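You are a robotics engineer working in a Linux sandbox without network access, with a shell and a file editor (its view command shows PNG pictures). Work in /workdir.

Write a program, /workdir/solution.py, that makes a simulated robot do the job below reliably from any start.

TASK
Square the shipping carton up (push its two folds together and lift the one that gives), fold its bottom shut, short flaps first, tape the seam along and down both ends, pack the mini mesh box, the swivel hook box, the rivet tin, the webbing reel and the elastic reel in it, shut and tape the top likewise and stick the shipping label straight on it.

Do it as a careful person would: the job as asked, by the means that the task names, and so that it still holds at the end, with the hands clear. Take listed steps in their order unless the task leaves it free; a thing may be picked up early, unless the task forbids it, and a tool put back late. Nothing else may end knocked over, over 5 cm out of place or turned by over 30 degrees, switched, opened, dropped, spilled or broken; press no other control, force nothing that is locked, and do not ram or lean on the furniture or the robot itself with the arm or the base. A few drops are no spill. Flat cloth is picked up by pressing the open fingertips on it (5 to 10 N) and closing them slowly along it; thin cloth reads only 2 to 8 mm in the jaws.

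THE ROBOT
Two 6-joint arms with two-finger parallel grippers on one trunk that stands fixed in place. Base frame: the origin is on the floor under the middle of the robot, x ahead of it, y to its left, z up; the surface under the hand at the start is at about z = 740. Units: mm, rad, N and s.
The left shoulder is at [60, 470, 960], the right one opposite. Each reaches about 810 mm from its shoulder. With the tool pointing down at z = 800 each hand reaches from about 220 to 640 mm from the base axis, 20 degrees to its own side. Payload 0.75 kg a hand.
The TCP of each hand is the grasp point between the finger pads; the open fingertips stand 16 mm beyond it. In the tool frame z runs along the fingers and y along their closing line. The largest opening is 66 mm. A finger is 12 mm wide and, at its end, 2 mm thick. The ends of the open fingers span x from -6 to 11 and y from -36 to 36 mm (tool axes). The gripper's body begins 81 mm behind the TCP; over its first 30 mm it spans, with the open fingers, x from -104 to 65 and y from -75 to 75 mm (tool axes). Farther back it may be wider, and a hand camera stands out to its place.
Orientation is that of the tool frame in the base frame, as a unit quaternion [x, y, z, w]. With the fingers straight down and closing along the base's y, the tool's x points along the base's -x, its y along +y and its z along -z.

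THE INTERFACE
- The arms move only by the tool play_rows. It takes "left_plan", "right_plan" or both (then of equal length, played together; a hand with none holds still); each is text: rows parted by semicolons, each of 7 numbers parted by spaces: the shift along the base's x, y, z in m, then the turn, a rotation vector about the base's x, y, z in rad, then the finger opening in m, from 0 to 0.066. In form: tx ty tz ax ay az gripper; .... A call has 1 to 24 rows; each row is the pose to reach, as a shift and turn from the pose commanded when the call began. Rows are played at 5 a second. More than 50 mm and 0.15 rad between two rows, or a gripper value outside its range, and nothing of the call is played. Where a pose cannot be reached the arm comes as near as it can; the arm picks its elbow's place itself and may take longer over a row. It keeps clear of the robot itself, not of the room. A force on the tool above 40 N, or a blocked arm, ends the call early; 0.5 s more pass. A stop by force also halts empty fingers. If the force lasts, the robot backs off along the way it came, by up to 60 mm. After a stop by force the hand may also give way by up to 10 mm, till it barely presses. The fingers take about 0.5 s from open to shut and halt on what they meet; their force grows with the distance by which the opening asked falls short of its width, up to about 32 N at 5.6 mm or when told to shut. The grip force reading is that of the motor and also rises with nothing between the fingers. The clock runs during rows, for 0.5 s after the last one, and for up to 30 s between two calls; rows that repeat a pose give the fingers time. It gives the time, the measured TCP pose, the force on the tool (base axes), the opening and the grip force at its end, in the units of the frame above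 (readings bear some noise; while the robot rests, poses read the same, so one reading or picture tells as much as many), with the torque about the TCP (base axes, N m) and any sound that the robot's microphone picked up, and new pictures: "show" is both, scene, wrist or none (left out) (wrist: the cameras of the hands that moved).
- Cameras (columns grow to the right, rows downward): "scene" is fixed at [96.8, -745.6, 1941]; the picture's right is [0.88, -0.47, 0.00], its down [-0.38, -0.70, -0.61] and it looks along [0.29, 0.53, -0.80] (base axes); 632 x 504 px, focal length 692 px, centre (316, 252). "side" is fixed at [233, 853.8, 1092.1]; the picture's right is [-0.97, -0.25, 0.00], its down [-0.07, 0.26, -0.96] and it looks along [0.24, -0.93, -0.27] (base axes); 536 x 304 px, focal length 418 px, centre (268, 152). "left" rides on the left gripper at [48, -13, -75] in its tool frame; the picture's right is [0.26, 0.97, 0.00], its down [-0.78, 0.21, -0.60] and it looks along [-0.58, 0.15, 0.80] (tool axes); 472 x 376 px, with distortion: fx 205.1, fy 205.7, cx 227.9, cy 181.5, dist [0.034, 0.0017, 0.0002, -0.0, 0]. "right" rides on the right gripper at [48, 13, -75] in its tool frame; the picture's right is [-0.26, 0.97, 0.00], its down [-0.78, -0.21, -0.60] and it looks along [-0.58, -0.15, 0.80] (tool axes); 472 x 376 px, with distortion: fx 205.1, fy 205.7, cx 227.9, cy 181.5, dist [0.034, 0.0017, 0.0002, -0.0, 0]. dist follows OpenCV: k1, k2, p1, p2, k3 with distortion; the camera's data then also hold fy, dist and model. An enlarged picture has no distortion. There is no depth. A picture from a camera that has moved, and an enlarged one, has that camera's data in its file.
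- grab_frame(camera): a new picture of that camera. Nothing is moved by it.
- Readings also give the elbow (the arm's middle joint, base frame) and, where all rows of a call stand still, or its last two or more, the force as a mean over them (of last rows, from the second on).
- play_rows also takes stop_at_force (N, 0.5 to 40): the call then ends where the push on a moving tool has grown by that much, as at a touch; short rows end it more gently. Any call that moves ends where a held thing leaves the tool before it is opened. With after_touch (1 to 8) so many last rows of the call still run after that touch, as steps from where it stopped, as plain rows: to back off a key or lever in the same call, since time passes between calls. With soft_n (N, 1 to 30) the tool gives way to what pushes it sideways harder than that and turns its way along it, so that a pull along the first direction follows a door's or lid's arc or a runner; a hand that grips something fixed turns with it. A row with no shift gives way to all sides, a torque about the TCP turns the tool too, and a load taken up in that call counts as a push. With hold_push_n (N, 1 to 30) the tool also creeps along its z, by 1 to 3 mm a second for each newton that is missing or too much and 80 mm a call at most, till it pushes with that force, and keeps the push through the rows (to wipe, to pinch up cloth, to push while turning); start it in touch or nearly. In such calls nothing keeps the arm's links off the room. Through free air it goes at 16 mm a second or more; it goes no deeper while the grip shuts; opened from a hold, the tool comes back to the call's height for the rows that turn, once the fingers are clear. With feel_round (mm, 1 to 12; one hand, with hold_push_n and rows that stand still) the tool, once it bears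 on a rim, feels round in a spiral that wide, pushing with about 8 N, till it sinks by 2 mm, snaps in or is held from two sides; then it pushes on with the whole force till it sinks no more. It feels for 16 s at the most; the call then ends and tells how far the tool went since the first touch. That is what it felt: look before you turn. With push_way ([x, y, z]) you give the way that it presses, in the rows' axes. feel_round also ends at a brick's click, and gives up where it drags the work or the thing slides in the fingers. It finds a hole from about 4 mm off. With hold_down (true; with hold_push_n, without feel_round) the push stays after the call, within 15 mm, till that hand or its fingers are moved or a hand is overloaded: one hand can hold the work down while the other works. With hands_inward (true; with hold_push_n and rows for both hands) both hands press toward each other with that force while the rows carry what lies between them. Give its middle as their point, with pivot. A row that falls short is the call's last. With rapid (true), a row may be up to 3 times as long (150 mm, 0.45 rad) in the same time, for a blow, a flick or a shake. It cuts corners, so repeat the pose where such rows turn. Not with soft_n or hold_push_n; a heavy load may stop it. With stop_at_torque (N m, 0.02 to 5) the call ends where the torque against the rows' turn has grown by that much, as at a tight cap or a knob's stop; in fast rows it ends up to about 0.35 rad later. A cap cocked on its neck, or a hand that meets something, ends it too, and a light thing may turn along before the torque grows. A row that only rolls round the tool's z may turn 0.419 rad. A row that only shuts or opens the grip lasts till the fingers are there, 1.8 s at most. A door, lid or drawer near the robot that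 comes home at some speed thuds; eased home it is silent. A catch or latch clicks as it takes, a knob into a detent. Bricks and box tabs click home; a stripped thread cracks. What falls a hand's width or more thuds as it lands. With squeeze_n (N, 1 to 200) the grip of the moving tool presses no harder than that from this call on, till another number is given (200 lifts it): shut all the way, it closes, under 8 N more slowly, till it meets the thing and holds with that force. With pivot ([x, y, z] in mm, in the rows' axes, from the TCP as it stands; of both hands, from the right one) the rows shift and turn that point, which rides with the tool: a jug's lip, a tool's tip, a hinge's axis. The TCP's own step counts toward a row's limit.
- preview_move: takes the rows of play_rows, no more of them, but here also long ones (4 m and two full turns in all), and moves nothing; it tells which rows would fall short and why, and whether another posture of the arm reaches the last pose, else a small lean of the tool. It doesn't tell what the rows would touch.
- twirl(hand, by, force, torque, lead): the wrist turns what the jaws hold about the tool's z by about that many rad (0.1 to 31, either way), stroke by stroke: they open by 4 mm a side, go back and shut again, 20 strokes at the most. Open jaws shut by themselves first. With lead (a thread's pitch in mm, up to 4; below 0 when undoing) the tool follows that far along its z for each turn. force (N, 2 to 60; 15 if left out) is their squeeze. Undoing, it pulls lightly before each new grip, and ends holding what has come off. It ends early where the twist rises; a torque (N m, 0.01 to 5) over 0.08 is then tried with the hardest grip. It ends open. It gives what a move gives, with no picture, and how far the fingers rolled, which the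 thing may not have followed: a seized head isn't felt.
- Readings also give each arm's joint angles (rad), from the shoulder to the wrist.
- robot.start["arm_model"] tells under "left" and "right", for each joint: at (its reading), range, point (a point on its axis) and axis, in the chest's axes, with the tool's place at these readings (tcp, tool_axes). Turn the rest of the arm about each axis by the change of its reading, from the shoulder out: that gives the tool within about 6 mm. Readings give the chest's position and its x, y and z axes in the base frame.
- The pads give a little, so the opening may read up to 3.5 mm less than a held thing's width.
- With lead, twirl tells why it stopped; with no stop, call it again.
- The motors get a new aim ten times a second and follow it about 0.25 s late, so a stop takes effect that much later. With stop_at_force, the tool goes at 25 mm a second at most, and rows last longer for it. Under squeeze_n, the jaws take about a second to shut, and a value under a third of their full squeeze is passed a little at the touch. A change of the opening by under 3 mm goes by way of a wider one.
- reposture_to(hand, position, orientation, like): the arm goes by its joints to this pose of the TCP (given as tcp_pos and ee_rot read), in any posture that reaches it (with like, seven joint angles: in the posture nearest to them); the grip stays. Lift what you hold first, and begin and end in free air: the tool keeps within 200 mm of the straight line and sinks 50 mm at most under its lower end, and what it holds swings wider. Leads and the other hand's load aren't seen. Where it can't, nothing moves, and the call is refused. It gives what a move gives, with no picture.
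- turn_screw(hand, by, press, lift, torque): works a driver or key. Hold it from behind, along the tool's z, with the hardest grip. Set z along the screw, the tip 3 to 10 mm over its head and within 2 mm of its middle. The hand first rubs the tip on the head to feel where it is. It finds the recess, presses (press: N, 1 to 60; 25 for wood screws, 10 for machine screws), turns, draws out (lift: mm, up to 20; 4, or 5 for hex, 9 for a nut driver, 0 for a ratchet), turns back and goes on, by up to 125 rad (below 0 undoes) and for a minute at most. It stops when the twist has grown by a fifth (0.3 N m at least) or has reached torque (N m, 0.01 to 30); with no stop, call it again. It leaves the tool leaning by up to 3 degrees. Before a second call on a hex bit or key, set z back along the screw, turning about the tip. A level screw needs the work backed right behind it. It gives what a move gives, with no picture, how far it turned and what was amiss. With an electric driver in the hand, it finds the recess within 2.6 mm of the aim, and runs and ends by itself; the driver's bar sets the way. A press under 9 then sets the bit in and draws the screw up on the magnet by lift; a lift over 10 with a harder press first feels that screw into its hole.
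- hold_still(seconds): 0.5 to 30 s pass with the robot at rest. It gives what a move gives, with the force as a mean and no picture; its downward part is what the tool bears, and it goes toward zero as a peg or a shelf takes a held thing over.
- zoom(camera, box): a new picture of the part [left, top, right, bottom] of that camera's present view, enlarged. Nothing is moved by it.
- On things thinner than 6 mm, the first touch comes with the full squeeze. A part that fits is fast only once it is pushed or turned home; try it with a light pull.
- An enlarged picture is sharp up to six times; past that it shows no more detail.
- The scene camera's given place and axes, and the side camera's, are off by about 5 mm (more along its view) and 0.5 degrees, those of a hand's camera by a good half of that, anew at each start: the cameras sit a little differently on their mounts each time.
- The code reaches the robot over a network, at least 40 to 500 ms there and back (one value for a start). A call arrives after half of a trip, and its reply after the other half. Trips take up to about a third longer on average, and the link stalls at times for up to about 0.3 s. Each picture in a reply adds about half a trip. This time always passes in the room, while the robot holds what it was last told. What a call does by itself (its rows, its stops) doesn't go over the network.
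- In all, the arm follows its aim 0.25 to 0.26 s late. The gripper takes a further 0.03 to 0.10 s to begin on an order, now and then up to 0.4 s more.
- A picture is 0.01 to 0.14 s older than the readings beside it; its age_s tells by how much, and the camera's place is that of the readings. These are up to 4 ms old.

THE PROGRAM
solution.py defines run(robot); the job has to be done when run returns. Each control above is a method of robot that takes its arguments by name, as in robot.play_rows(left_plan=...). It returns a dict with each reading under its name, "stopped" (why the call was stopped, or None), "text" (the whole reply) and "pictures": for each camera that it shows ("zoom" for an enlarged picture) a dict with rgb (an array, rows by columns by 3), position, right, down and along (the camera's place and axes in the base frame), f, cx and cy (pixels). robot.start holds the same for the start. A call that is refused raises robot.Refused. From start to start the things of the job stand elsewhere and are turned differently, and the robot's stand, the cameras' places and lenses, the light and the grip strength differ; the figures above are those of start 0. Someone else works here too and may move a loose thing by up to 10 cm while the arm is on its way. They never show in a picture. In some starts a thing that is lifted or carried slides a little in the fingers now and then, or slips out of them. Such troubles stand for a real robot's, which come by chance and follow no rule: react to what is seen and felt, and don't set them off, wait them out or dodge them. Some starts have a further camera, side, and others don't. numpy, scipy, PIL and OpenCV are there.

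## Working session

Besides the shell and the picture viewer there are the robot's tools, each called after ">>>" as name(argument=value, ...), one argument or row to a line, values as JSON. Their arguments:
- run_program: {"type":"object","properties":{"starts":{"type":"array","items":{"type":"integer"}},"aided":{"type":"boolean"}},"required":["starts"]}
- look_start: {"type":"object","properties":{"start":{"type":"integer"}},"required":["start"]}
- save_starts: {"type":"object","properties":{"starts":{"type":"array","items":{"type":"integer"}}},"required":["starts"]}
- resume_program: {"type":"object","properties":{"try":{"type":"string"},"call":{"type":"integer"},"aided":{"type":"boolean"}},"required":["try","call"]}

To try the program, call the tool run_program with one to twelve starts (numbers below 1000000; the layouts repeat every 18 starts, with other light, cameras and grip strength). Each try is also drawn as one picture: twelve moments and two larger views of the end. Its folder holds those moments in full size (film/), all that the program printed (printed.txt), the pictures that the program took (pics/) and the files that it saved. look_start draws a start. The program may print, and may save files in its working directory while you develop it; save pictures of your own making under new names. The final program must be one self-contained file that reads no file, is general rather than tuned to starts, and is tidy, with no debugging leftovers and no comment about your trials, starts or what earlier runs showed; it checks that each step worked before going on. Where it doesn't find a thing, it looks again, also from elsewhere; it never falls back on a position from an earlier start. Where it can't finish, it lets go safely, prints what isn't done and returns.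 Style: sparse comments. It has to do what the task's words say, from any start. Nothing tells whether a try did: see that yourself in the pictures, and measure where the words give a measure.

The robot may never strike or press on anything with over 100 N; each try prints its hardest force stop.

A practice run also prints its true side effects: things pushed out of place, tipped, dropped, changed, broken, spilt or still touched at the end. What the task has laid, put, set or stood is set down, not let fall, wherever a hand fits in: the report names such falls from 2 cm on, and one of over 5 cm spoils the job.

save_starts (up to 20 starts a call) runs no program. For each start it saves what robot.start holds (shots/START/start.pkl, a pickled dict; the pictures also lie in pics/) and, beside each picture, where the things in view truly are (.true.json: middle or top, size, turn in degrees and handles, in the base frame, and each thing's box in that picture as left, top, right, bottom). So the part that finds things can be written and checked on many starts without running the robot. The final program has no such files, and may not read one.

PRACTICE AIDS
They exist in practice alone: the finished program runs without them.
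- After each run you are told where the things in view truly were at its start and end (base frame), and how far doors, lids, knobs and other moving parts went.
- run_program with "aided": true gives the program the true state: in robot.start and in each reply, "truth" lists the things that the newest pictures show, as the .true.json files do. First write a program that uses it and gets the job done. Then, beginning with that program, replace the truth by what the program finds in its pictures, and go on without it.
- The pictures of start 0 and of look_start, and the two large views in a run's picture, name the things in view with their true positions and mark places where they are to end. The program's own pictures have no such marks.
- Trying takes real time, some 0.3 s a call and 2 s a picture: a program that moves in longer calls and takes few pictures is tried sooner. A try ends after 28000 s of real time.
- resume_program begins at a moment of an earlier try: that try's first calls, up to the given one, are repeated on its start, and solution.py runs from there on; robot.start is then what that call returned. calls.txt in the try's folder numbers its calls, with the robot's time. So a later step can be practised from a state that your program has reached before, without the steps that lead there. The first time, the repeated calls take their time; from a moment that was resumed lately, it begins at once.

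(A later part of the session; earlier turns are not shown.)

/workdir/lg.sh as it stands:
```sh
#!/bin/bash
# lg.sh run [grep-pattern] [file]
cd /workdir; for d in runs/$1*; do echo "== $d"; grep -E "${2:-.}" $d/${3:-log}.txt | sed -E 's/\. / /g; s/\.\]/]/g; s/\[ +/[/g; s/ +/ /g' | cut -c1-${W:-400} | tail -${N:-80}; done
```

>>> run_program(
  starts=[0,13,16],
  aided=true,
)

```text
start 0: the program ran to its end; ended at 575 s after 345 calls; force stops 0; side effects: picking tray was pushed out of place; order carton back bottom is still touched; tape gun is still touched; picture: runs/085_start0/film.png
truly, at the start (base frame, mm): shipping carton middle [445.0, -60.0, 742.0], turned -84.0 degrees; mini mesh box middle [599.0, 242.0, 762.0], turned -106.0 degrees; shipping carton inside top [400.0, -65.0, 828.0], turned -84.0 degrees; swivel hook box middle [529.0, 308.0, 757.0], turned -106.0 degrees; rivet tin middle [502.0, 210.0, 756.0], turned -106.0 degrees; webbing reel middle [447.0, 337.0, 759.0], turned -106.0 degrees; elastic reel middle [420.0, 240.0, 765.0], turned -106.0 degrees; shipping label middle [636.0, -415.0, 815.0], turned -95.0 degrees; shipping carton left bottom flap middle [351.0, -35.0, 749.0], turned to 0.0 degrees (shut 90.0, open 0.0); shipping carton front bottom flap middle [351.0, -70.0, 742.0], turned to 0.0 degrees (shut 90.0, open 0.0); shipping carton left wall middle [441.0, -25.0, 749.0], turned to 2.0 degrees (shut 90.0, open 0.0); picking tray middle [512.0, 266.0, 746.0], turned -106.0 degrees; shipping carton back bottom flap middle [370.0, -239.0, 752.0], turned to 0.0 degrees (shut 90.0, open 0.0); shipping carton back wall middle [463.0, -229.0, 752.0], turned to 178.0 degrees (shut 90.0, open 0.0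); shipping carton left top flap middle [530.0, -15.0, 749.0], turned to 0.0 degrees (shut 90.0, open 0.0); shipping carton right bottom flap middle [378.0, -274.0, 745.0], turned to -0.0 degrees (shut 90.0, open 0.0)
truly, at the end (base frame, mm): shipping carton middle [309.0, -47.0, 876.0], turned -41.0 degrees; mini mesh box middle [580.0, 360.0, 762.0], turned -106.0 degrees; shipping carton inside top [366.0, 18.0, 921.0], turned -41.0 degrees; swivel hook box middle [511.0, 427.0, 757.0], turned -106.0 degrees; rivet tin middle [482.0, 329.0, 756.0], turned -106.0 degrees; webbing reel middle [429.0, 456.0, 759.0], turned -106.0 degrees; elastic reel middle [400.0, 360.0, 765.0], turned -106.0 degrees; shipping label middle [636.0, -415.0, 815.0], turned -95.0 degrees; shipping carton back bottom flap middle [398.0, 48.0, 927.0], turned to 90.3 degrees (shut 90.0, open 0.0); shipping carton back wall middle [426.0, 81.0, 876.0], turned to 91.7 degrees (shut 90.0, open 0.0); blue tape gun middle [318.0, 59.0, 1088.0], turned -41.0 degrees; shipping carton right bottom flap middle [428.0, -34.0, 923.0], turned to 90.0 degrees (shut 90.0, open 0.0); shipping carton left bottom flap middle [307.0, 67.0, 923.0], turned to 90.0 degrees (shut 90.0, open 0.0); shipping carton front bottom flap middle [337.0, -15.0, 927.0], turned to 90.3 degrees (shut 90.0, open 0.0); shipping carton right wall middle [460.0, -63.0, 876.0], turned to 88.3 degrees (shut 90.0, open 0.0); shipping carton left wall middle [275.0, 97.0, 876.0], turned to 88.3 degrees (shut 90.0, open 0.0)
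truly, parts that move: shipping carton left bottom flap turns from 90 (shut) to 0 (open) degrees: 0 at the start, 0 to 147.2 on the way, 90 at the end; shipping carton front bottom flap turns from 90 (shut) to 0 (open) degrees: 0 at the start, -1.4 to 90.3 on the way, 90.3 at the end; shipping carton left wall turns from 90 (shut) to 0 (open) degrees: 2 at the start, 2 to 135 on the way, 88.3 at the end; shipping carton back bottom flap turns from 90 (shut) to 0 (open) degrees: 0 at the start, -1.5 to 90.3 on the way, 90.3 at the end; shipping carton back wall turns from 90 (shut) to 0 (open) degrees: 178 at the start, 45 to 178 on the way, 91.7 at the end; shipping carton left top flap turns from 90 (shut) to 0 (open) degrees: 0 at the start, 0 to 0 on the way, 0 at the end; shipping carton right bottom flap turns from 90 (shut) to 0 (open) degrees: -0 at the start, -0 to 142.1 on the way, 90 at the end; shipping carton front top flap turns from 90 (shut) to 0 (open) degrees: 0 at the start, 0 to 2.7 on the way, 2.7 at the end

start 13: the program ran to its end; ended at 464 s after 326 calls; force stops 0; side effects: order carton back bottom is still touched; tape gun is still touched; picture: runs/085_start13/film.png
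truly, at the start (base frame, mm): shipping carton middle [465.0, 38.0, 742.0], turned -100.0 degrees; mini mesh box middle [406.0, 343.0, 762.0], turned 97.0 degrees; shipping carton inside top [421.0, 46.0, 828.0], turned -100.0 degrees; swivel hook box middle [496.0, 309.0, 757.0], turned 97.0 degrees; rivet tin middle [484.0, 410.0, 756.0], turned 97.0 degrees; webbing reel middle [583.0, 314.0, 759.0], turned 97.0 degrees; elastic reel middle [571.0, 413.0, 765.0], turned 97.0 degrees; shipping label middle [672.0, -316.0, 815.0], turned -122.0 degrees; picking tray middle [496.0, 354.0, 746.0], turned 97.0 degrees; shipping carton back bottom flap middle [342.0, -112.0, 752.0], turned to 0.0 degrees (shut 90.0, open 0.0); shipping carton front bottom flap middle [373.0, 55.0, 742.0], turned to 0.0 degrees (shut 90.0, open 0.0); shipping carton back wall middle [435.0, -129.0, 752.0], turned to 178.0 degrees (shut 90.0, open 0.0); shipping carton left bottom flap middle [383.0, 89.0, 749.0], turned to 0.0 degrees (shut 90.0, open 0.0); shipping carton left wall middle [471.0, 73.0, 749.0], turned to 2.0 degrees (shut 90.0, open 0.0); shipping carton left top flap middle [560.0, 57.0, 749.0], turned to 0.0 degrees (shut 90.0, open 0.0); shipping carton back top flap middle [527.0, -146.0, 752.0], turned to 0.0 degrees (shut 90.0, open 0.0)
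truly, at the end (base frame, mm): shipping carton middle [311.0, -48.0, 876.0], turned -38.0 degrees; mini mesh box middle [389.0, 369.0, 762.0], turned 97.0 degrees; shipping carton inside top [365.0, 20.0, 921.0], turned -38.0 degrees; swivel hook box middle [479.0, 334.0, 757.0], turned 97.0 degrees; rivet tin middle [467.0, 435.0, 756.0], turned 97.0 degrees; webbing reel middle [565.0, 339.0, 759.0], turned 97.0 degrees; elastic reel middle [554.0, 439.0, 765.0], turned 97.0 degrees; shipping label middle [672.0, -316.0, 815.0], turned -122.0 degrees; shipping carton back bottom flap middle [396.0, 51.0, 927.0], turned to 90.3 degrees (shut 90.0, open 0.0); shipping carton back wall middle [423.0, 85.0, 876.0], turned to 92.2 degrees (shut 90.0, open 0.0); blue tape gun middle [320.0, 58.0, 1088.0], turned -36.0 degrees; shipping carton right bottom flap middle [430.0, -29.0, 923.0], turned to 90.0 degrees (shut 90.0, open 0.0); shipping carton left bottom flap middle [304.0, 65.0, 923.0], turned to 90.0 degrees (shut 90.0, open 0.0); shipping carton front bottom flap middle [338.0, -14.0, 927.0], turned to 90.3 degrees (shut 90.0, open 0.0); shipping carton right wall middle [463.0, -57.0, 876.0], turned to 87.8 degrees (shut 90.0, open 0.0); shipping carton left wall middle [271.0, 93.0, 876.0], turned to 87.8 degrees (shut 90.0, open 0.0)
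truly, parts that move: shipping carton back bottom flap turns from 90 (shut) to 0 (open) degrees: 0 at the start, -1.5 to 90.3 on the way, 90.3 at the end; shipping carton front bottom flap turns from 90 (shut) to 0 (open) degrees: 0 at the start, -0.7 to 90.3 on the way, 90.3 at the end; shipping carton back wall turns from 90 (shut) to 0 (open) degrees: 178 at the start, 45 to 178 on the way, 92.2 at the end; shipping carton left bottom flap turns from 90 (shut) to 0 (open) degrees: 0 at the start, 0 to 146.6 on the way, 90 at the end; shipping carton left wall turns from 90 (shut) to 0 (open) degrees: 2 at the start, 2 to 135 on the way, 87.8 at the end; shipping carton left top flap turns from 90 (shut) to 0 (open) degrees: 0 at the start, 0 to 0 on the way, 0 at the end; shipping carton back top flap turns from 90 (shut) to 0 (open) degrees: 0 at the start, -0.5 to 1.9 on the way, -0.5 at the end; shipping carton front top flap turns from 90 (shut) to 0 (open) degrees: 0 at the start, -0.4 to 1.7 on the way, 1.5 at the end

start 16: the program ran to its end; ended at 564 s after 325 calls; force stops 0; side effects: picking tray was pushed out of place; order carton back bottom is still touched; tape gun is still touched; picture: runs/085_start16/film.png
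truly, at the start (base frame, mm): shipping carton middle [477.0, -42.0, 742.0], turned -83.0 degrees; mini mesh box middle [524.0, 330.0, 762.0], turned -2.0 degrees; shipping carton inside top [433.0, -47.0, 828.0], turned -83.0 degrees; swivel hook box middle [476.0, 246.0, 757.0], turned -2.0 degrees; rivet tin middle [578.0, 243.0, 756.0], turned -2.0 degrees; webbing reel middle [468.0, 160.0, 759.0], turned -2.0 degrees; elastic reel middle [568.0, 156.0, 765.0], turned -2.0 degrees; shipping label middle [709.0, -440.0, 815.0], turned -115.0 degrees; picking tray middle [521.0, 240.0, 746.0], turned -2.0 degrees; shipping carton front bottom flap middle [384.0, -53.0, 742.0], turned to 0.0 degrees (shut 90.0, open 0.0); shipping carton left bottom flap middle [384.0, -18.0, 749.0], turned to 0.0 degrees (shut 90.0, open 0.0); shipping carton back bottom flap middle [405.0, -222.0, 752.0], turned to 0.0 degrees (shut 90.0, open 0.0); shipping carton right bottom flap middle [413.0, -256.0, 745.0], turned to -0.0 degrees (shut 90.0, open 0.0); shipping carton left wall middle [473.0, -7.0, 749.0], turned to 2.0 degrees (shut 90.0, open 0.0); shipping carton back wall middle [498.0, -211.0, 752.0], turned to 178.0 degrees (shut 90.0, open 0.0); shipping carton right wall middle [502.0, -246.0, 745.0], turned to 2.0 degrees (shut 90.0, open 0.0)
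truly, at the end (base frame, mm): shipping carton middle [306.0, -55.0, 876.0], turned -40.0 degrees; mini mesh box middle [516.0, 475.0, 762.0], turned -3.0 degrees; shipping carton inside top [362.0, 11.0, 921.0], turned -40.0 degrees; swivel hook box middle [468.0, 392.0, 757.0], turned -3.0 degrees; rivet tin middle [569.0, 388.0, 756.0], turned -3.0 degrees; webbing reel middle [459.0, 306.0, 759.0], turned -3.0 degrees; elastic reel middle [559.0, 301.0, 765.0], turned -3.0 degrees; shipping label middle [709.0, -440.0, 815.0], turned -115.0 degrees; shipping carton back bottom flap middle [393.0, 42.0, 927.0], turned to 90.3 degrees (shut 90.0, open 0.0); shipping carton back wall middle [421.0, 75.0, 876.0], turned to 91.4 degrees (shut 90.0, open 0.0); blue tape gun middle [317.0, 55.0, 1087.0], turned -42.0 degrees; shipping carton right bottom flap middle [424.0, -40.0, 923.0], turned to 90.0 degrees (shut 90.0, open 0.0); shipping carton left bottom flap middle [303.0, 60.0, 923.0], turned to 90.0 degrees (shut 90.0, open 0.0); shipping carton front bottom flap middle [334.0, -22.0, 927.0], turned to 90.2 degrees (shut 90.0, open 0.0); shipping carton right wall middle [456.0, -69.0, 876.0], turned to 88.6 degrees (shut 90.0, open 0.0); shipping carton left wall middle [271.0, 89.0, 876.0], turned to 88.6 degrees (shut 90.0, open 0.0)
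truly, parts that move: shipping carton front bottom flap turns from 90 (shut) to 0 (open) degrees: 0 at the start, -1.5 to 90.3 on the way, 90.2 at the end; shipping carton left bottom flap turns from 90 (shut) to 0 (open) degrees: 0 at the start, 0 to 147 on the way, 90 at the end; shipping carton back bottom flap turns from 90 (shut) to 0 (open) degrees: 0 at the start, -1.5 to 90.3 on the way, 90.3 at the end; shipping carton right bottom flap turns from 90 (shut) to 0 (open) degrees: -0 at the start, -0 to 142.1 on the way, 90 at the end; shipping carton left wall turns from 90 (shut) to 0 (open) degrees: 2 at the start, 2 to 135 on the way, 88.6 at the end; shipping carton back wall turns from 90 (shut) to 0 (open) degrees: 178 at the start, 45 to 178 on the way, 91.4 at the end; shipping carton right wall turns from 90 (shut) to 0 (open) degrees: 2 at the start, 2 to 135 on the way, 88.6 at the end; shipping carton left top flap turns from 90 (shut) to 0 (open) degrees: 0 at the start, 0 to 0 on the way, 0 at the end
```

```bash
cd /workdir; N=40 W=200 ./lg.sh 085 "MARK ([5-9]|1[0-9])|!!|Fail|Error|STOP|roller|lib.py"
```

```text
== runs/085_start0
!! discover:957 find flat carton left 0.96 at[445 -60] err[-12.4 -13.4 0 ] -1.2
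!! approach:970 find flat carton left+right 0.90 at[395 71] err[-2.5 -7.9 0 ] 0.5
!! see_carton:1277 find carton left+right 0.88 at[366 20] err[-1.9 -3 0 ] -0.2 v[2 88 0 86 -60 -0] true[2 90 -1 86 -1 0] CHEAT
MARK 5 t 387.8 real 305 cpu 19 C[309 -45 876] y-39 t90 W=88 RBF=86 
MARK 6 t 450.8 real 354 cpu 22 BBF=16 C[310 -47 876] y-41 t90 W=90 FBF=24 RBF=86 
!! see_carton:1277 find carton right 0.97 at[368 16] err[0 -3.9 0 ] 0.1 v[2 29 89 96 93 2] true[2 90 90 90 90 0] CHEAT
 fetch_gun:1513 gun roller [233 -3 -10] H [-205 35 3] a41 pry0 []
 stroke:1534 gun roller [168 3 -33] H [-206 36 2] a40 pry3 []
 stroke:1535 gun roller [140 1 -43] H [-207 36 2] a40 pry-0 []
 stroke:1536 gun roller [135 3 -45] H [-208 37 3] a42 pry-5 []
 stroke:1537 gun roller [136 -8 -10] H [-208 38 3] a39 pry-3 []
 stroke:1538 gun roller [70 9 25] H [-211 37 1] a41 pry1 []
 stroke:1539 gun roller [102 3 17] H [-211 37 1] a41 pry-0 []
 stroke:1540 gun roller [65 -2 16] H [-211 37 1] a41 pry1 []
 stroke:1545 gun roller [-37 -1 16] H [-209 38 0] a41 pry-2 []
lib.py", line 1475, in seal / lib.py", line 1546, in stroke / lib.py", line 1531, in roll / lib.py", line 382, in go / dj.py", line 68, in move / lib.py", line 366, in move / lib.Failed: the right han
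== runs/085_start13
!! approach:970 find kit left 0.96 at[496 354] err[6 -6.6 0 ] -0.6
!! seek:949 find kit left 0.98 at[478 380] err[6.8 -5.3 0 ] -0.9
MARK 5 t 311.4 real 253 cpu 18 C[310 -45 876] y-37 t90 W=88 LBF=89 RBF=87 
MARK 6 t 365.0 real 299 cpu 21 BBF=17 C[311 -50 876] y-39 t90 W=89 FBF=23 LBF=89 RBF=87 
!! see_carton:1277 find carton right 0.97 at[368 17] err[2 -4.7 0 ] -0.7 v[3 29 89 96 93 1] true[2 90 90 90 90 0] CHEAT
 fetch_gun:1513 gun roller [231 -3 -5] H [-201 40 1] a41 pry-0 []
 stroke:1534 gun roller [161 4 -39] H [-203 41 1] a41 pry-0 []
 stroke:1535 gun roller [141 -3 -42] H [-203 39 1] a41 pry2 []
 stroke:1536 gun roller [135 1 -44] H [-203 41 -0] a41 pry-3 []
 stroke:1537 gun roller [135 1 -11] H [-204 41 1] a41 pry-5 []
 stroke:1538 gun roller [82 8 24] H [-206 40 0] a42 pry-2 []
 stroke:1539 gun roller [99 -5 16] H [-206 40 -0] a42 pry2 []
 stroke:1540 gun roller [64 0 16] H [-206 40 -1] a42 pry-0 []
 stroke:1545 gun roller [-33 1 16] H [-203 40 -3] a41 pry-1 []
lib.py", line 1475, in seal / lib.py", line 1546, in stroke / lib.py", line 1531, in roll / lib.py", line 382, in go / dj.py", line 68, in move / lib.py", line 366, in move / lib.Failed: the right han
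== runs/085_start16
MARK 5 t 366.1 real 290 cpu 17 C[306 -48 876] y-39 t90 W=88 RBF=86 
MARK 6 t 430.1 real 339 cpu 20 BBF=14 C[308 -54 876] y-41 t90 W=90 FBF=23 LBF=89 RBF=86 
!! see_carton:1277 find carton right 0.95 at[365 10] err[2.9 -2.5 0 ] -0.6 v[2 30 89 94 93 2] true[2 90 90 90 90 0] CHEAT
!! approach:970 find gun right 0.96 at[605 -470] err[7.4 4.6 0 ] 0.9
 fetch_gun:1513 gun roller [225 -8 -3] H [-200 35 -5] a41 pry1 []
 stroke:1534 gun roller [162 1 -37] H [-201 36 -5] a41 pry1 []
 stroke:1535 gun roller [141 1 -42] H [-201 36 -4] a41 pry-1 []
 stroke:1536 gun roller [136 1 -46] H [-202 36 -4] a41 pry-3 []
 stroke:1537 gun roller [136 -12 -22] H [-200 37 -4] a39 pry-2 []
 stroke:1538 gun roller [49 19 43] H [-205 36 -6] a41 pry-1 []
 stroke:1539 gun roller [86 3 16] H [-205 35 -6] a41 pry1 []
 stroke:1540 gun roller [76 -3 16] H [-205 36 -6] a41 pry3 []
 stroke:1545 gun roller [-33 2 16] H [-201 35 -6] a41 pry-1 []
lib.py", line 1475, in seal / lib.py", line 1546, in stroke / lib.py", line 1531, in roll / lib.py", line 382, in go / dj.py", line 68, in move / lib.py", line 366, in move / lib.Failed: the right han
```

```bash
cd /workdir; ls; wc -l src/*.py; cat src/a_geom.py src/b_motion.py
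```

```text
__pycache__
build.py
cal.py
cal2.py
cm.sh
dev.py
dj.py
dry.py
dv.py
fl.py
hand.py
last.sh
lay.py
lb.py
lg.sh
lib.py
mock.py
mont.py
old
pics
pk.py
plan.py
pr.sh
pr2.sh
resume.pkl
rs.sh
runs
rv.py
shots
solution.py
sq.py
src
start0
state
sv.py
t.py
tp.py
v
vt.py
  211 src/a_geom.py
  277 src/b_motion.py
  117 src/c_shapes.py
  295 src/d_sight.py
   81 src/e_find.py
  487 src/f_carton.py
  102 src/g_tape.py
  144 src/h_pack.py
   11 src/z_run.py
 1725 total
"""Squares a flat carton, tapes its bottom, packs it, tapes its top and labels it."""
import itertools

import cv2
import numpy as np
from scipy.optimize import least_squares
from scipy.spatial import cKDTree
from scipy.spatial.transform import Rotation

TABLE = 740.
X, Y, Z = np.eye(3)
TIP = np.array([3., 0, 16])
rad, deg = np.radians, np.degrees
norm, inv = np.linalg.norm, np.linalg.inv


class Failed(Exception):
    pass


# ---------------------------------------------------------------- geometry

def unit(v):
    return np.asarray(v, float) / norm(v)


def rot(v):
    return Rotation.from_rotvec(v).as_matrix()


def rotvec(R):
    return Rotation.from_matrix(R[:3, :3]).as_rotvec()


def Rx(a):
    c, s = np.cos(a), np.sin(a)
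    return np.array([[1, 0, 0], [0, c, -s], [0, s, c]])


def Ry(a):
    c, s = np.cos(a), np.sin(a)
    return np.array([[c, 0, s], [0, 1, 0], [-s, 0, c]])


def Rz(a):
    c, s = np.cos(a), np.sin(a)
    return np.array([[c, -s, 0], [s, c, 0], [0, 0, 1]])


def wrap(a, period=2 * np.pi):
    return (a + period / 2) % period - period / 2


def pose(p=(0, 0, 0), R=np.eye(3)):
    T = np.eye(4)
    T[:3, :3], T[:3, 3] = R, p
    return T


def flat(x, y, yaw, z=TABLE):
    return pose([x, y, z], Rz(yaw))


def heading(T):
    return np.arctan2(T[1, 0], T[0, 0])


def apply(T, P):
    return np.asarray(P, float) @ T[:3, :3].T + T[:3, 3]


def frame(z, y):
    z = unit(z)
    x = unit(np.cross(y, z))
    return np.column_stack([x, np.cross(z, x), z])


def lean(tilt, azimuth):
    """The downward direction, tilted toward an azimuth (degrees)."""
    return Rz(rad(azimuth)) @ Ry(-rad(tilt)) @ -Z


def camera_pose(picture):
    return pose(picture['position'], np.column_stack([picture[k] for k in ('right', 'down', 'along')]))


def tips(p, R):
    """Tool pose with the point between the fingertips at p."""
    return pose(np.asarray(p, float) - R @ TIP, R)


def touch(p, normal, along, closing):
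    """Tool pose whose shut fingertips touch a surface at p."""
    R, normal = frame(along, closing), unit(normal)
    return tips(p + normal * (np.abs(normal @ R) @ [5, 2, 0]), R)


def shift(T, d):
    return pose(T[:3, 3] + d, T[:3, :3])


def up(T, z):
    return shift(T, Z * z)


def back(T, d):
    return shift(T, -d * T[:3, 2])


def apart(A, B):
    return norm(B[:3, 3] - A[:3, 3]), norm(rotvec(B[:3, :3] @ A[:3, :3].T))


def blend(A, B, t):
    return pose(A[:3, 3] + t * (B[:3, 3] - A[:3, 3]), rot(t * rotvec(B[:3, :3] @ A[:3, :3].T)) @ A[:3, :3])


def lattice(low, high, gap=30):
    axes = [np.linspace(a, b, 2 + int((b - a) / gap)) for a, b in zip(low, high)]
    return np.stack(np.meshgrid(*axes), -1).reshape(-1, 3)


# ---------------------------------------------------------------- kinematics

SIDE, OTHER = {'left': 1, 'right': -1}, {'left': 'right', 'right': 'left'}
LIMITS = np.array([[-3.05, 3.05], [-1.815, 1.22], [0.035, 3.107], [-3.05, 3.05], [-1.83, 2.2], [-3.05, 3.05]])
UPPER, FORE, HAND, CRANK = 305.9, 300., 200., 0.1974


def shoulder(h):
    return np.array([60, 470 * SIDE[h], 960.])


def links(h, q):
    """Elbow, wrist and tool pose at the joint angles q."""
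    s = -SIDE[h]
    A = Rz(s * q[0])
    elbow = shoulder(h) + A @ Ry(q[1] + CRANK)[:, 2] * UPPER
    B = A @ Ry(q[1] + q[2])
    wrist = elbow + B[:, 2] * FORE
    R = B @ Rz(s * q[3]) @ Ry(q[4]) @ Rz(s * q[5])
    return elbow, wrist, pose(wrist + R[:, 2] * HAND, R)


def fk(h, q):
    return links(h, q)[2]


def ik(h, T, near=(0, 0, 0, 0, 1, 0)):
    s = -SIDE[h]
    d = T[:3, 3] - T[:3, 2] * HAND - shoulder(h)
    n = norm(d)
    if not 60 < n < UPPER + FORE - 1:
        return None
    turn, lean = np.arctan2(d[1], d[0]), np.arctan2(np.hypot(d[0], d[1]), d[2])
    a = lean - np.arccos((UPPER ** 2 + n * n - FORE ** 2) / (2 * UPPER * n))
    f = lean + np.arccos((FORE ** 2 + n * n - UPPER ** 2) / (2 * FORE * n))
    M = (Rz(turn) @ Ry(f)).T @ T[:3, :3]
    both = [np.array([s * turn, a - CRANK, f - a + CRANK, s * np.arctan2(k * M[1, 2], k * M[0, 2]),
                      k * np.arccos(np.clip(M[2, 2], -1, 1)), s * np.arctan2(k * M[2, 1], -k * M[2, 0])]) for k in (1, -1)]
    return min(both, key=lambda q: np.abs(q - near)[3:5].sum())


def stretch(h, T):
    return norm(back(T, HAND)[:3, 3] - shoulder(h))


def ease(h, q):
    """How far a posture is from the joint limits, full stretch and a straight wrist (rad)."""
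    if q is None:
        return -1.
    return min((q - LIMITS[:, 0]).min(), (LIMITS[:, 1] - q).min(), q[2] - CRANK - .2, abs(q[4]) - .15)


def trace(h, q, poses):
    """The last posture and the least ease on the straight way through these poses."""
    worst, last = 9., fk(h, q)
    for T in poses:
        d, a = apart(last, T)
        n = int(max(d / 30, a / .12)) + 1
        for i in range(n):
            nxt = ik(h, blend(last, T, (i + 1) / n), q)
            if nxt is None or np.abs(nxt - q).max() > 1:
                return q, -1.
            q, worst = nxt, min(worst, ease(h, nxt))
        last = T
    return q, worst


def postures(h, poses):
    """Both wrist postures to begin this path in, each with the least ease along the path."""
    q = ik(h, poses[0])
    if q is None:
        return []
    return [(p, trace(h, p, poses)[1]) for p in (q, np.r_[q[:3], wrap(q[3] + np.pi), -q[4], wrap(q[5] + np.pi)])]


def comfort(h, poses):
    return max([e for q, e in postures(h, poses)], default=-1.)


def easiest(h, paths):
    """The first of these paths that the arm follows with ease, or else the least awkward one."""
    return max(paths, key=lambda path: min(comfort(h, path), .25) - max(0, max(stretch(h, T) for T in path) - 565) / 100)


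def jacobian(h, q):
    """Shift (mm) and turn of the TCP for each joint's turn."""
    T = fk(h, q)
    moved = [fk(h, q + 1e-5 * e) for e in np.eye(6)]
    return np.array([np.r_[M[:3, 3] - T[:3, 3], rotvec(M @ inv(T))] for M in moved]).T / 1e-5


# ---------------------------------------------------------------- motion

FINGER = np.array([(x, y, 16 - d) for d, *xs, t in ((0, -2, 8, 3), (25, -10, 14, 12), (50, -19, 21, 22), (70, -26, 27, 26))
                   for x in xs for y in (d / 14, t)], float)
PALM_PARTS = [lattice([-20, -76, -97], [20, 76, -71]), lattice([-35, -25, -200], [35, 25, -110]),
              lattice([-110, -26, -139], [-60, 26, -99]), lattice([46, -23, -87], [66, 23, -67])]
PALM = np.vstack(PALM_PARTS)
ROOM = dict(table=(pose([600, 0, 0]), [900, 1500, TABLE]), platform=(pose([-330, 0, 0]), [500, 900, 833]),
            leaflet=(pose([900, 0, 0]), [230, 300, 860]), leaflet_top=(pose([950, 0, 0]), [220, 300, 1020]))


def clearance(P, box):
    T, half = box
    return (np.abs((P - T[:3, 3]) @ T[:3, :3]) - half).max(1).min()


def friction(h, q):
    """How far each joint trails its command (rad)."""
    reach = norm((links(h, q)[1] - shoulder(h))[:2])
    return np.array([2.2, 1 + .029 * reach, 7, 3.5, 3.2, 2.4]) / 1000


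def gravity(h, q):
    """How far each joint's load by the arm's weight is from a usual one (N m)."""
    elbow, wrist, T = links(h, q)
    out, hand = Rz(-SIDE[h] * q[0]) @ X, apply(T, [-12, 0, -110])
    swing = np.cross(hand - wrist, -9 * Z)
    fore = (9 * hand + 3.5 * wrist - 12.5 * elbow) @ out
    pitch = T[:3, :3] @ Rz(SIDE[h] * q[5]) @ Y
    return np.array([0, fore + 21 * (elbow - shoulder(h)) @ out - 7000, fore - 3500,
                     -SIDE[h] * swing @ unit(wrist - elbow), swing @ pitch, 0]) / 1000


def give(h, q, force, at):
    """How far each joint yields while this point of the tool frame exerts the force (rad)."""
    if not np.any(force):
        return np.zeros(6)
    wrench = np.r_[force, np.cross(fk(h, q)[:3, :3] @ at, force)]
    return jacobian(h, q).T @ wrench / np.array([70, 250, 220, 55, 60, 10]) / 1000


def raised(h, q, z):
    """The posture with the tool this much higher, and drawn in where it would not reach."""
    T = up(fk(h, q), z)
    arm = back(T, HAND)[:3, 3] - shoulder(h)
    p = ik(h, shift(T, -unit(arm * [1, 1, 0]) * 1.2 * max(norm(arm) - 565, 0)), q)
    return p if ease(h, p) > 0 and np.abs(p - q).max() < 1.2 else None


def joined(stops):
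    """Postures in small steps through these; the wrist passes its straight position with the forearm unrolled."""
    way = [stops[0]]
    for q in stops[1:]:
        p, legs = way[-1], [q]
        if p[4] * q[4] < 0:
            legs = [p + t * (q - p) for t in (.4, .6)] + legs
            for leg, side in zip(legs, (p, q)):
                leg[3:] = 0, .35 * np.sign(side[4]), np.clip(leg[3] + leg[5], -3, 3)
            legs[1][5] = legs[0][5]
        for leg in legs:
            d = leg - way[-1]
            way += list(np.linspace(way[-1], leg, 2 + int(max(np.abs(d).max() / .13, np.abs(d[:3]).max() / .06)))[1:])
    return np.array(way)


class Arms:
    """Moves the hands by absolute poses and makes up for the joints' friction."""

    def __init__(self, robot):
        self.robot, self.last = robot, robot.start
        self.mount = {h: inv(fk(h, self.reading(h))) @ camera_pose(robot.start['pictures'][h]) for h in SIDE}
        self.grip = {h: min(66., self.width(h)) for h in SIDE}
        self.load, self.held, self.cmd, self.goal, self.drag, self.force = {}, {}, {}, {}, {}, {}
        self.obstacles = dict(ROOM)
        for h in SIDE:
            self.carry(h)
        self.rest()

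    def carry(self, h, weight=0., middle=(0, 0, 0), nose=(0, 0, 16), shape=np.zeros((0, 3))):
        """Notes what the hand holds: its weight, its middle, the point that it presses with and its shape (tool frame)."""
        self.load[h], self.held[h] = (weight, middle, nose), shape

    def sag(self, h, q, force=0):
        weight, middle, nose = self.load[h]
        return give(h, q, weight * Z, middle) + give(h, q, force, nose)

    def rest(self, hands=SIDE):
        for h in hands:
            self.cmd[h], self.goal[h] = fk(h, self.reading(h)), self.tcp(h)
            self.drag[h], self.force[h] = np.zeros(6), np.zeros(3)

    def error(self, h, q):
        """How far the joints truly stand from their readings."""
        return np.zeros(6)

    def reading(self, h):
        return np.delete(self.last[h + '_joint angles'], 2)

    def q(self, h):
        return self.reading(h) + self.error(h, self.reading(h))

    def tcp(self, h):
        return fk(h, self.q(h))

    def width(self, h):
        return self.last[h + '_grip_width']

    def lag(self, h):
        return self.tcp(h)[:3, 3] - self.goal[h][:3, 3]

    def play(self, rows, grips, **options):
        fine, last, pace = [], self.cmd, 3 if options.get('rapid') else 1
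        for row in rows:
            n = 1 + int(max(max(d / 48, a / .145) for d, a in (apart(last[h], T) for h, T in row.items())) / pace)
            fine += [{h: blend(last[h], T, (i + 1) / n) for h, T in row.items()} for i in range(n)]
            last = row
        for part in np.array_split(fine, (len(fine) + 23) // 24):
            plans = {h + '_plan': ';'.join(' '.join('%.5f' % v for v in np.r_[
                (row[h][:3, 3] - self.cmd[h][:3, 3]) / 1000, rotvec(row[h] @ inv(self.cmd[h])), grips[h] / 1000])
                for row in part) for h in grips}
            self.last = self.robot.play_rows(**plans, **options)
            self.grip.update(grips)
            if self.last['stopped']:
                self.rest()
                return False
            self.cmd = {**self.cmd, **part[-1]}
        return True

    def move(self, left=None, right=None, gl=None, gr=None, fl=None, fr=None, step=40., turn=.13, hold=0, press=(),
             **options):
        """Goes through the poses given for each hand, with opening gl, gr and exerting the force fl, fr.
        The hands named in press are meant to end short of their poses."""
        paths, grips, forces = {}, {}, {}
        for h, T, g, f in (('left', left, gl, fl), ('right', right, gr, fr)):
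            if T is not None or g is not None or f is not None:
                paths[h] = T if isinstance(T, list) else [self.goal[h] if T is None else T]
                grips[h] = self.grip[h] if g is None else g
                forces[h] = f if isinstance(f, list) else [self.force[h] if f is None else f * np.ones(3)]
        before = {h: self.reading(h) for h in paths}
        last = {h: (self.goal[h], self.force[h]) for h in paths}
        q = {h: ik(h, self.goal[h], before[h]) for h in paths}
        q = {h: before[h] if q[h] is None else q[h] for h in paths}
        drag, rows = dict(self.drag), []
        for k in range(max(map(len, [*paths.values(), *forces.values()]))):
            nxt = {h: (paths[h][min(k, len(paths[h]) - 1)], forces[h][min(k, len(forces[h]) - 1)]) for h in paths}
            n = 1 + int(max(max(*np.divide(apart(last[h][0], nxt[h][0]), [step, turn]), norm(nxt[h][1] - last[h][1]) / 3)
                            for h in paths) - 1e-3)
            for t in np.arange(1, n + 1) / n:
                row = {}
                for h in paths:
                    new = ik(h, blend(last[h][0], nxt[h][0], t), q[h])
                    if new is None or np.abs(new - q[h]).max() > 2 or (new < LIMITS[:, 0]).any() or (new > LIMITS[:, 1]).any():
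                        raise Failed('the %s hand cannot reach %s' % (h, nxt[h][0][:3, 3].round()))
                    drag[h] = np.clip(drag[h] + (new - q[h]) / .002, -1, 1)
                    load = self.sag(h, new, last[h][1] + t * (nxt[h][1] - last[h][1]))
                    q[h], row[h] = new, fk(h, new - self.error(h, new) + drag[h] * friction(h, new) + load)
                rows.append(row)
            last = nxt
        if not self.play(rows + rows[-1:] * hold, grips, **options):
            return False
        self.drag = drag
        for h in paths:
            self.goal[h], self.force[h] = last[h]
            if h not in press and ('hold_push_n' in options or not self.force[h].any()):
                self.anchor(h, before[h])
        return True

    def go(self, h, path=None, grip=None, force=None, **options):
        return self.move(**{h: path, 'g' + h[0]: grip, 'f' + h[0]: force}, **options)

    def anchor(self, h, before):
        """Takes the commanded pose anew from the readings, as relative moves drift."""
        q = self.reading(h)
        band, sag, aim = friction(h, q), self.sag(h, q, self.force[h]), ik(h, self.cmd[h], q)
        drag = self.drag[h] if aim is None else np.clip((aim - sag - q) / band, -1, 1)
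        slid = (np.abs(self.drag[h]) == 1) & (np.abs(q - before) > .004)
        self.drag[h] = np.where(slid, self.drag[h], drag)
        self.cmd[h], self.goal[h] = fk(h, q + self.drag[h] * band + sag), self.tcp(h)

    def settle(self, left=None, right=None, tol=1.8, tries=3, **options):
        for _ in range(tries):
            off = {h: T for h, T in (('left', left), ('right', right))
                   if T is not None and np.any(np.array(apart(T, self.tcp(h))) > [tol, .02])}
            if not off or not self.move(**off, **options):
                break

    def body(self, h, q):
        """Points on the hand, what it holds and the forearm."""
        elbow, wrist, T = links(h, q)
        fingers = np.vstack([(FINGER + Y * self.grip[h] / 2) * [1, s, 1] for s in (1, -1)])
        arm = np.linspace(elbow, wrist, 8)[:, None] + 28 * np.vstack([np.eye(3), -np.eye(3)])
        return np.vstack([apply(T, np.vstack([PALM, fingers, self.held[h]])), *arm])

    def room(self, h, q, other):
        P = self.body(h, q)
        return min(other.query(P, distance_upper_bound=60)[0].min() - 12, *(clearance(P, box) for box in self.obstacles.values()))

    def route(self, h, ends):
        """The shortest way to one of these postures that keeps clear of everything."""
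        q0, other = self.q(h), cKDTree(self.body(OTHER[h], self.q(OTHER[h])))
        ways = []
        for q1 in ends:
            lifts = [[[]] + [[p] for p in (raised(h, q, z) for z in (50, 110, 190)) if p is not None] for q in (q0, q1)]
            vias = [[]] + [[np.r_[arm, (q0[3:] + q1[3:]) / 2]] for arm in ([.2, 0, 1.5], [.7, 0, 1.4], [.2, -.5, 2.1])]
            ways += [joined([q0, *a, *via, *b, q1]) for a in lifts[0] for b in lifts[1] for via in vias]
        best, most = None, -np.inf
        for way in sorted(ways, key=lambda w: np.abs(np.diff(w, axis=0) * [3, 3, 3, 1, 1, .5]).sum()):
            rooms = [min(self.room(h, q, other), 25) for q in way[[0, -1]]]
            least = 0.
            for i in np.argsort(np.arange(len(way)) % 4, kind='stable'):
                need = min(25, rooms[0] + 6 * max(i - 1, 0), rooms[1] + 6 * max(len(way) - 2 - i, 0))
                least = min(least, self.room(h, way[i], other) - need)
                if least <= most:
                    break
            if least > most:
                best, most = way, least
            if most > -3:
                break
        if most < -20:
            raise Failed('the %s hand finds no free way' % h)
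        return best

    def swing(self, h, T, then=(), grip=None):
        """Goes through free air to a pose, in a posture from which the poses in then can be followed."""
        if grip is not None and grip != self.grip[h]:
            self.go(h, grip=grip)
        options = postures(h, [T, *then])
        best = max([e for q, e in options], default=-1)
        if best < 0:
            raise Failed('the %s hand cannot reach %s' % (h, T[:3, 3].round()))
        for _ in range(3):
            way = self.route(h, [q for q, e in options if e >= min(best, .1)])
            if self.follow(h, way[1:]):
                return
        raise Failed('the %s hand is held up on its way' % h)

    def follow(self, h, way):
        """Goes through these postures; where the wrist is almost straight, by its joints."""
        for straight, part in itertools.groupby(way, lambda q: abs(q[4]) < .36):
            part = list(part)
            if not straight:
                self.move(**{h: [fk(h, q) for q in part]}, step=48, turn=.14)
            elif not all(self.reposture(h, q) for q in part[::-8][::-1]):
                self.move(**{h: [fk(h, q) for q in part[::-3][::-1]]}, step=140, turn=.42, rapid=True)
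            if self.last['stopped'] or np.abs(self.q(h) - part[-1]).max() > .3:
                self.rest([h])
                return False
        return True

    def reposture(self, h, q):
        q = q - self.error(h, q)
        try:
            self.last = self.robot.reposture_to(hand=h, position=fk(h, q)[:3, 3].tolist(), like=np.insert(q, 2, 0).tolist(),
                                                orientation=Rotation.from_matrix(fk(h, q)[:3, :3]).as_quat().tolist())
        except self.robot.Refused:
            return False
        self.rest([h])
        return True

    def viewpoint(self, h, target, azimuth, elevation, distance, twist=0):
        """A free pose from which the hand's camera looks at the target about as asked (degrees)."""
        aim = self.mount[h][:3, :3] @ unit([0, -.3, 1])
        level = inv(frame(aim, Y))
        radial = deg(np.arctan2(*(target - shoulder(h))[1::-1]))
        other = cKDTree(self.body(OTHER[h], self.q(OTHER[h])))
        changes = itertools.product((0, .25, .5, .75, 1), (0, -10, 10, -20, 20, -30), (1, 1.15, .87, 1.3), (1, .5, 0))
        for k, e, d, t in sorted(changes, key=lambda c: 60 * c[0] + abs(c[1]) + 80 * abs(c[2] - 1) + 30 * (1 - c[3])):
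            a = azimuth + k * wrap(radial - azimuth, 360)
            ray = lean(90 - elevation - e, a)
            R = rot(ray * rad(twist * t)) @ frame(ray, Rz(rad(a)) @ Y) @ level
            T = pose(target - ray * distance * d - R @ self.mount[h][:3, 3], R)
            for q, room in postures(h, [T]):
                if room > .15 and abs(q[3]) < 2 and stretch(h, T) < 570 and self.room(h, q, other) > 25:
                    return T
        raise Failed('the %s hand finds no place to look from' % h)
```

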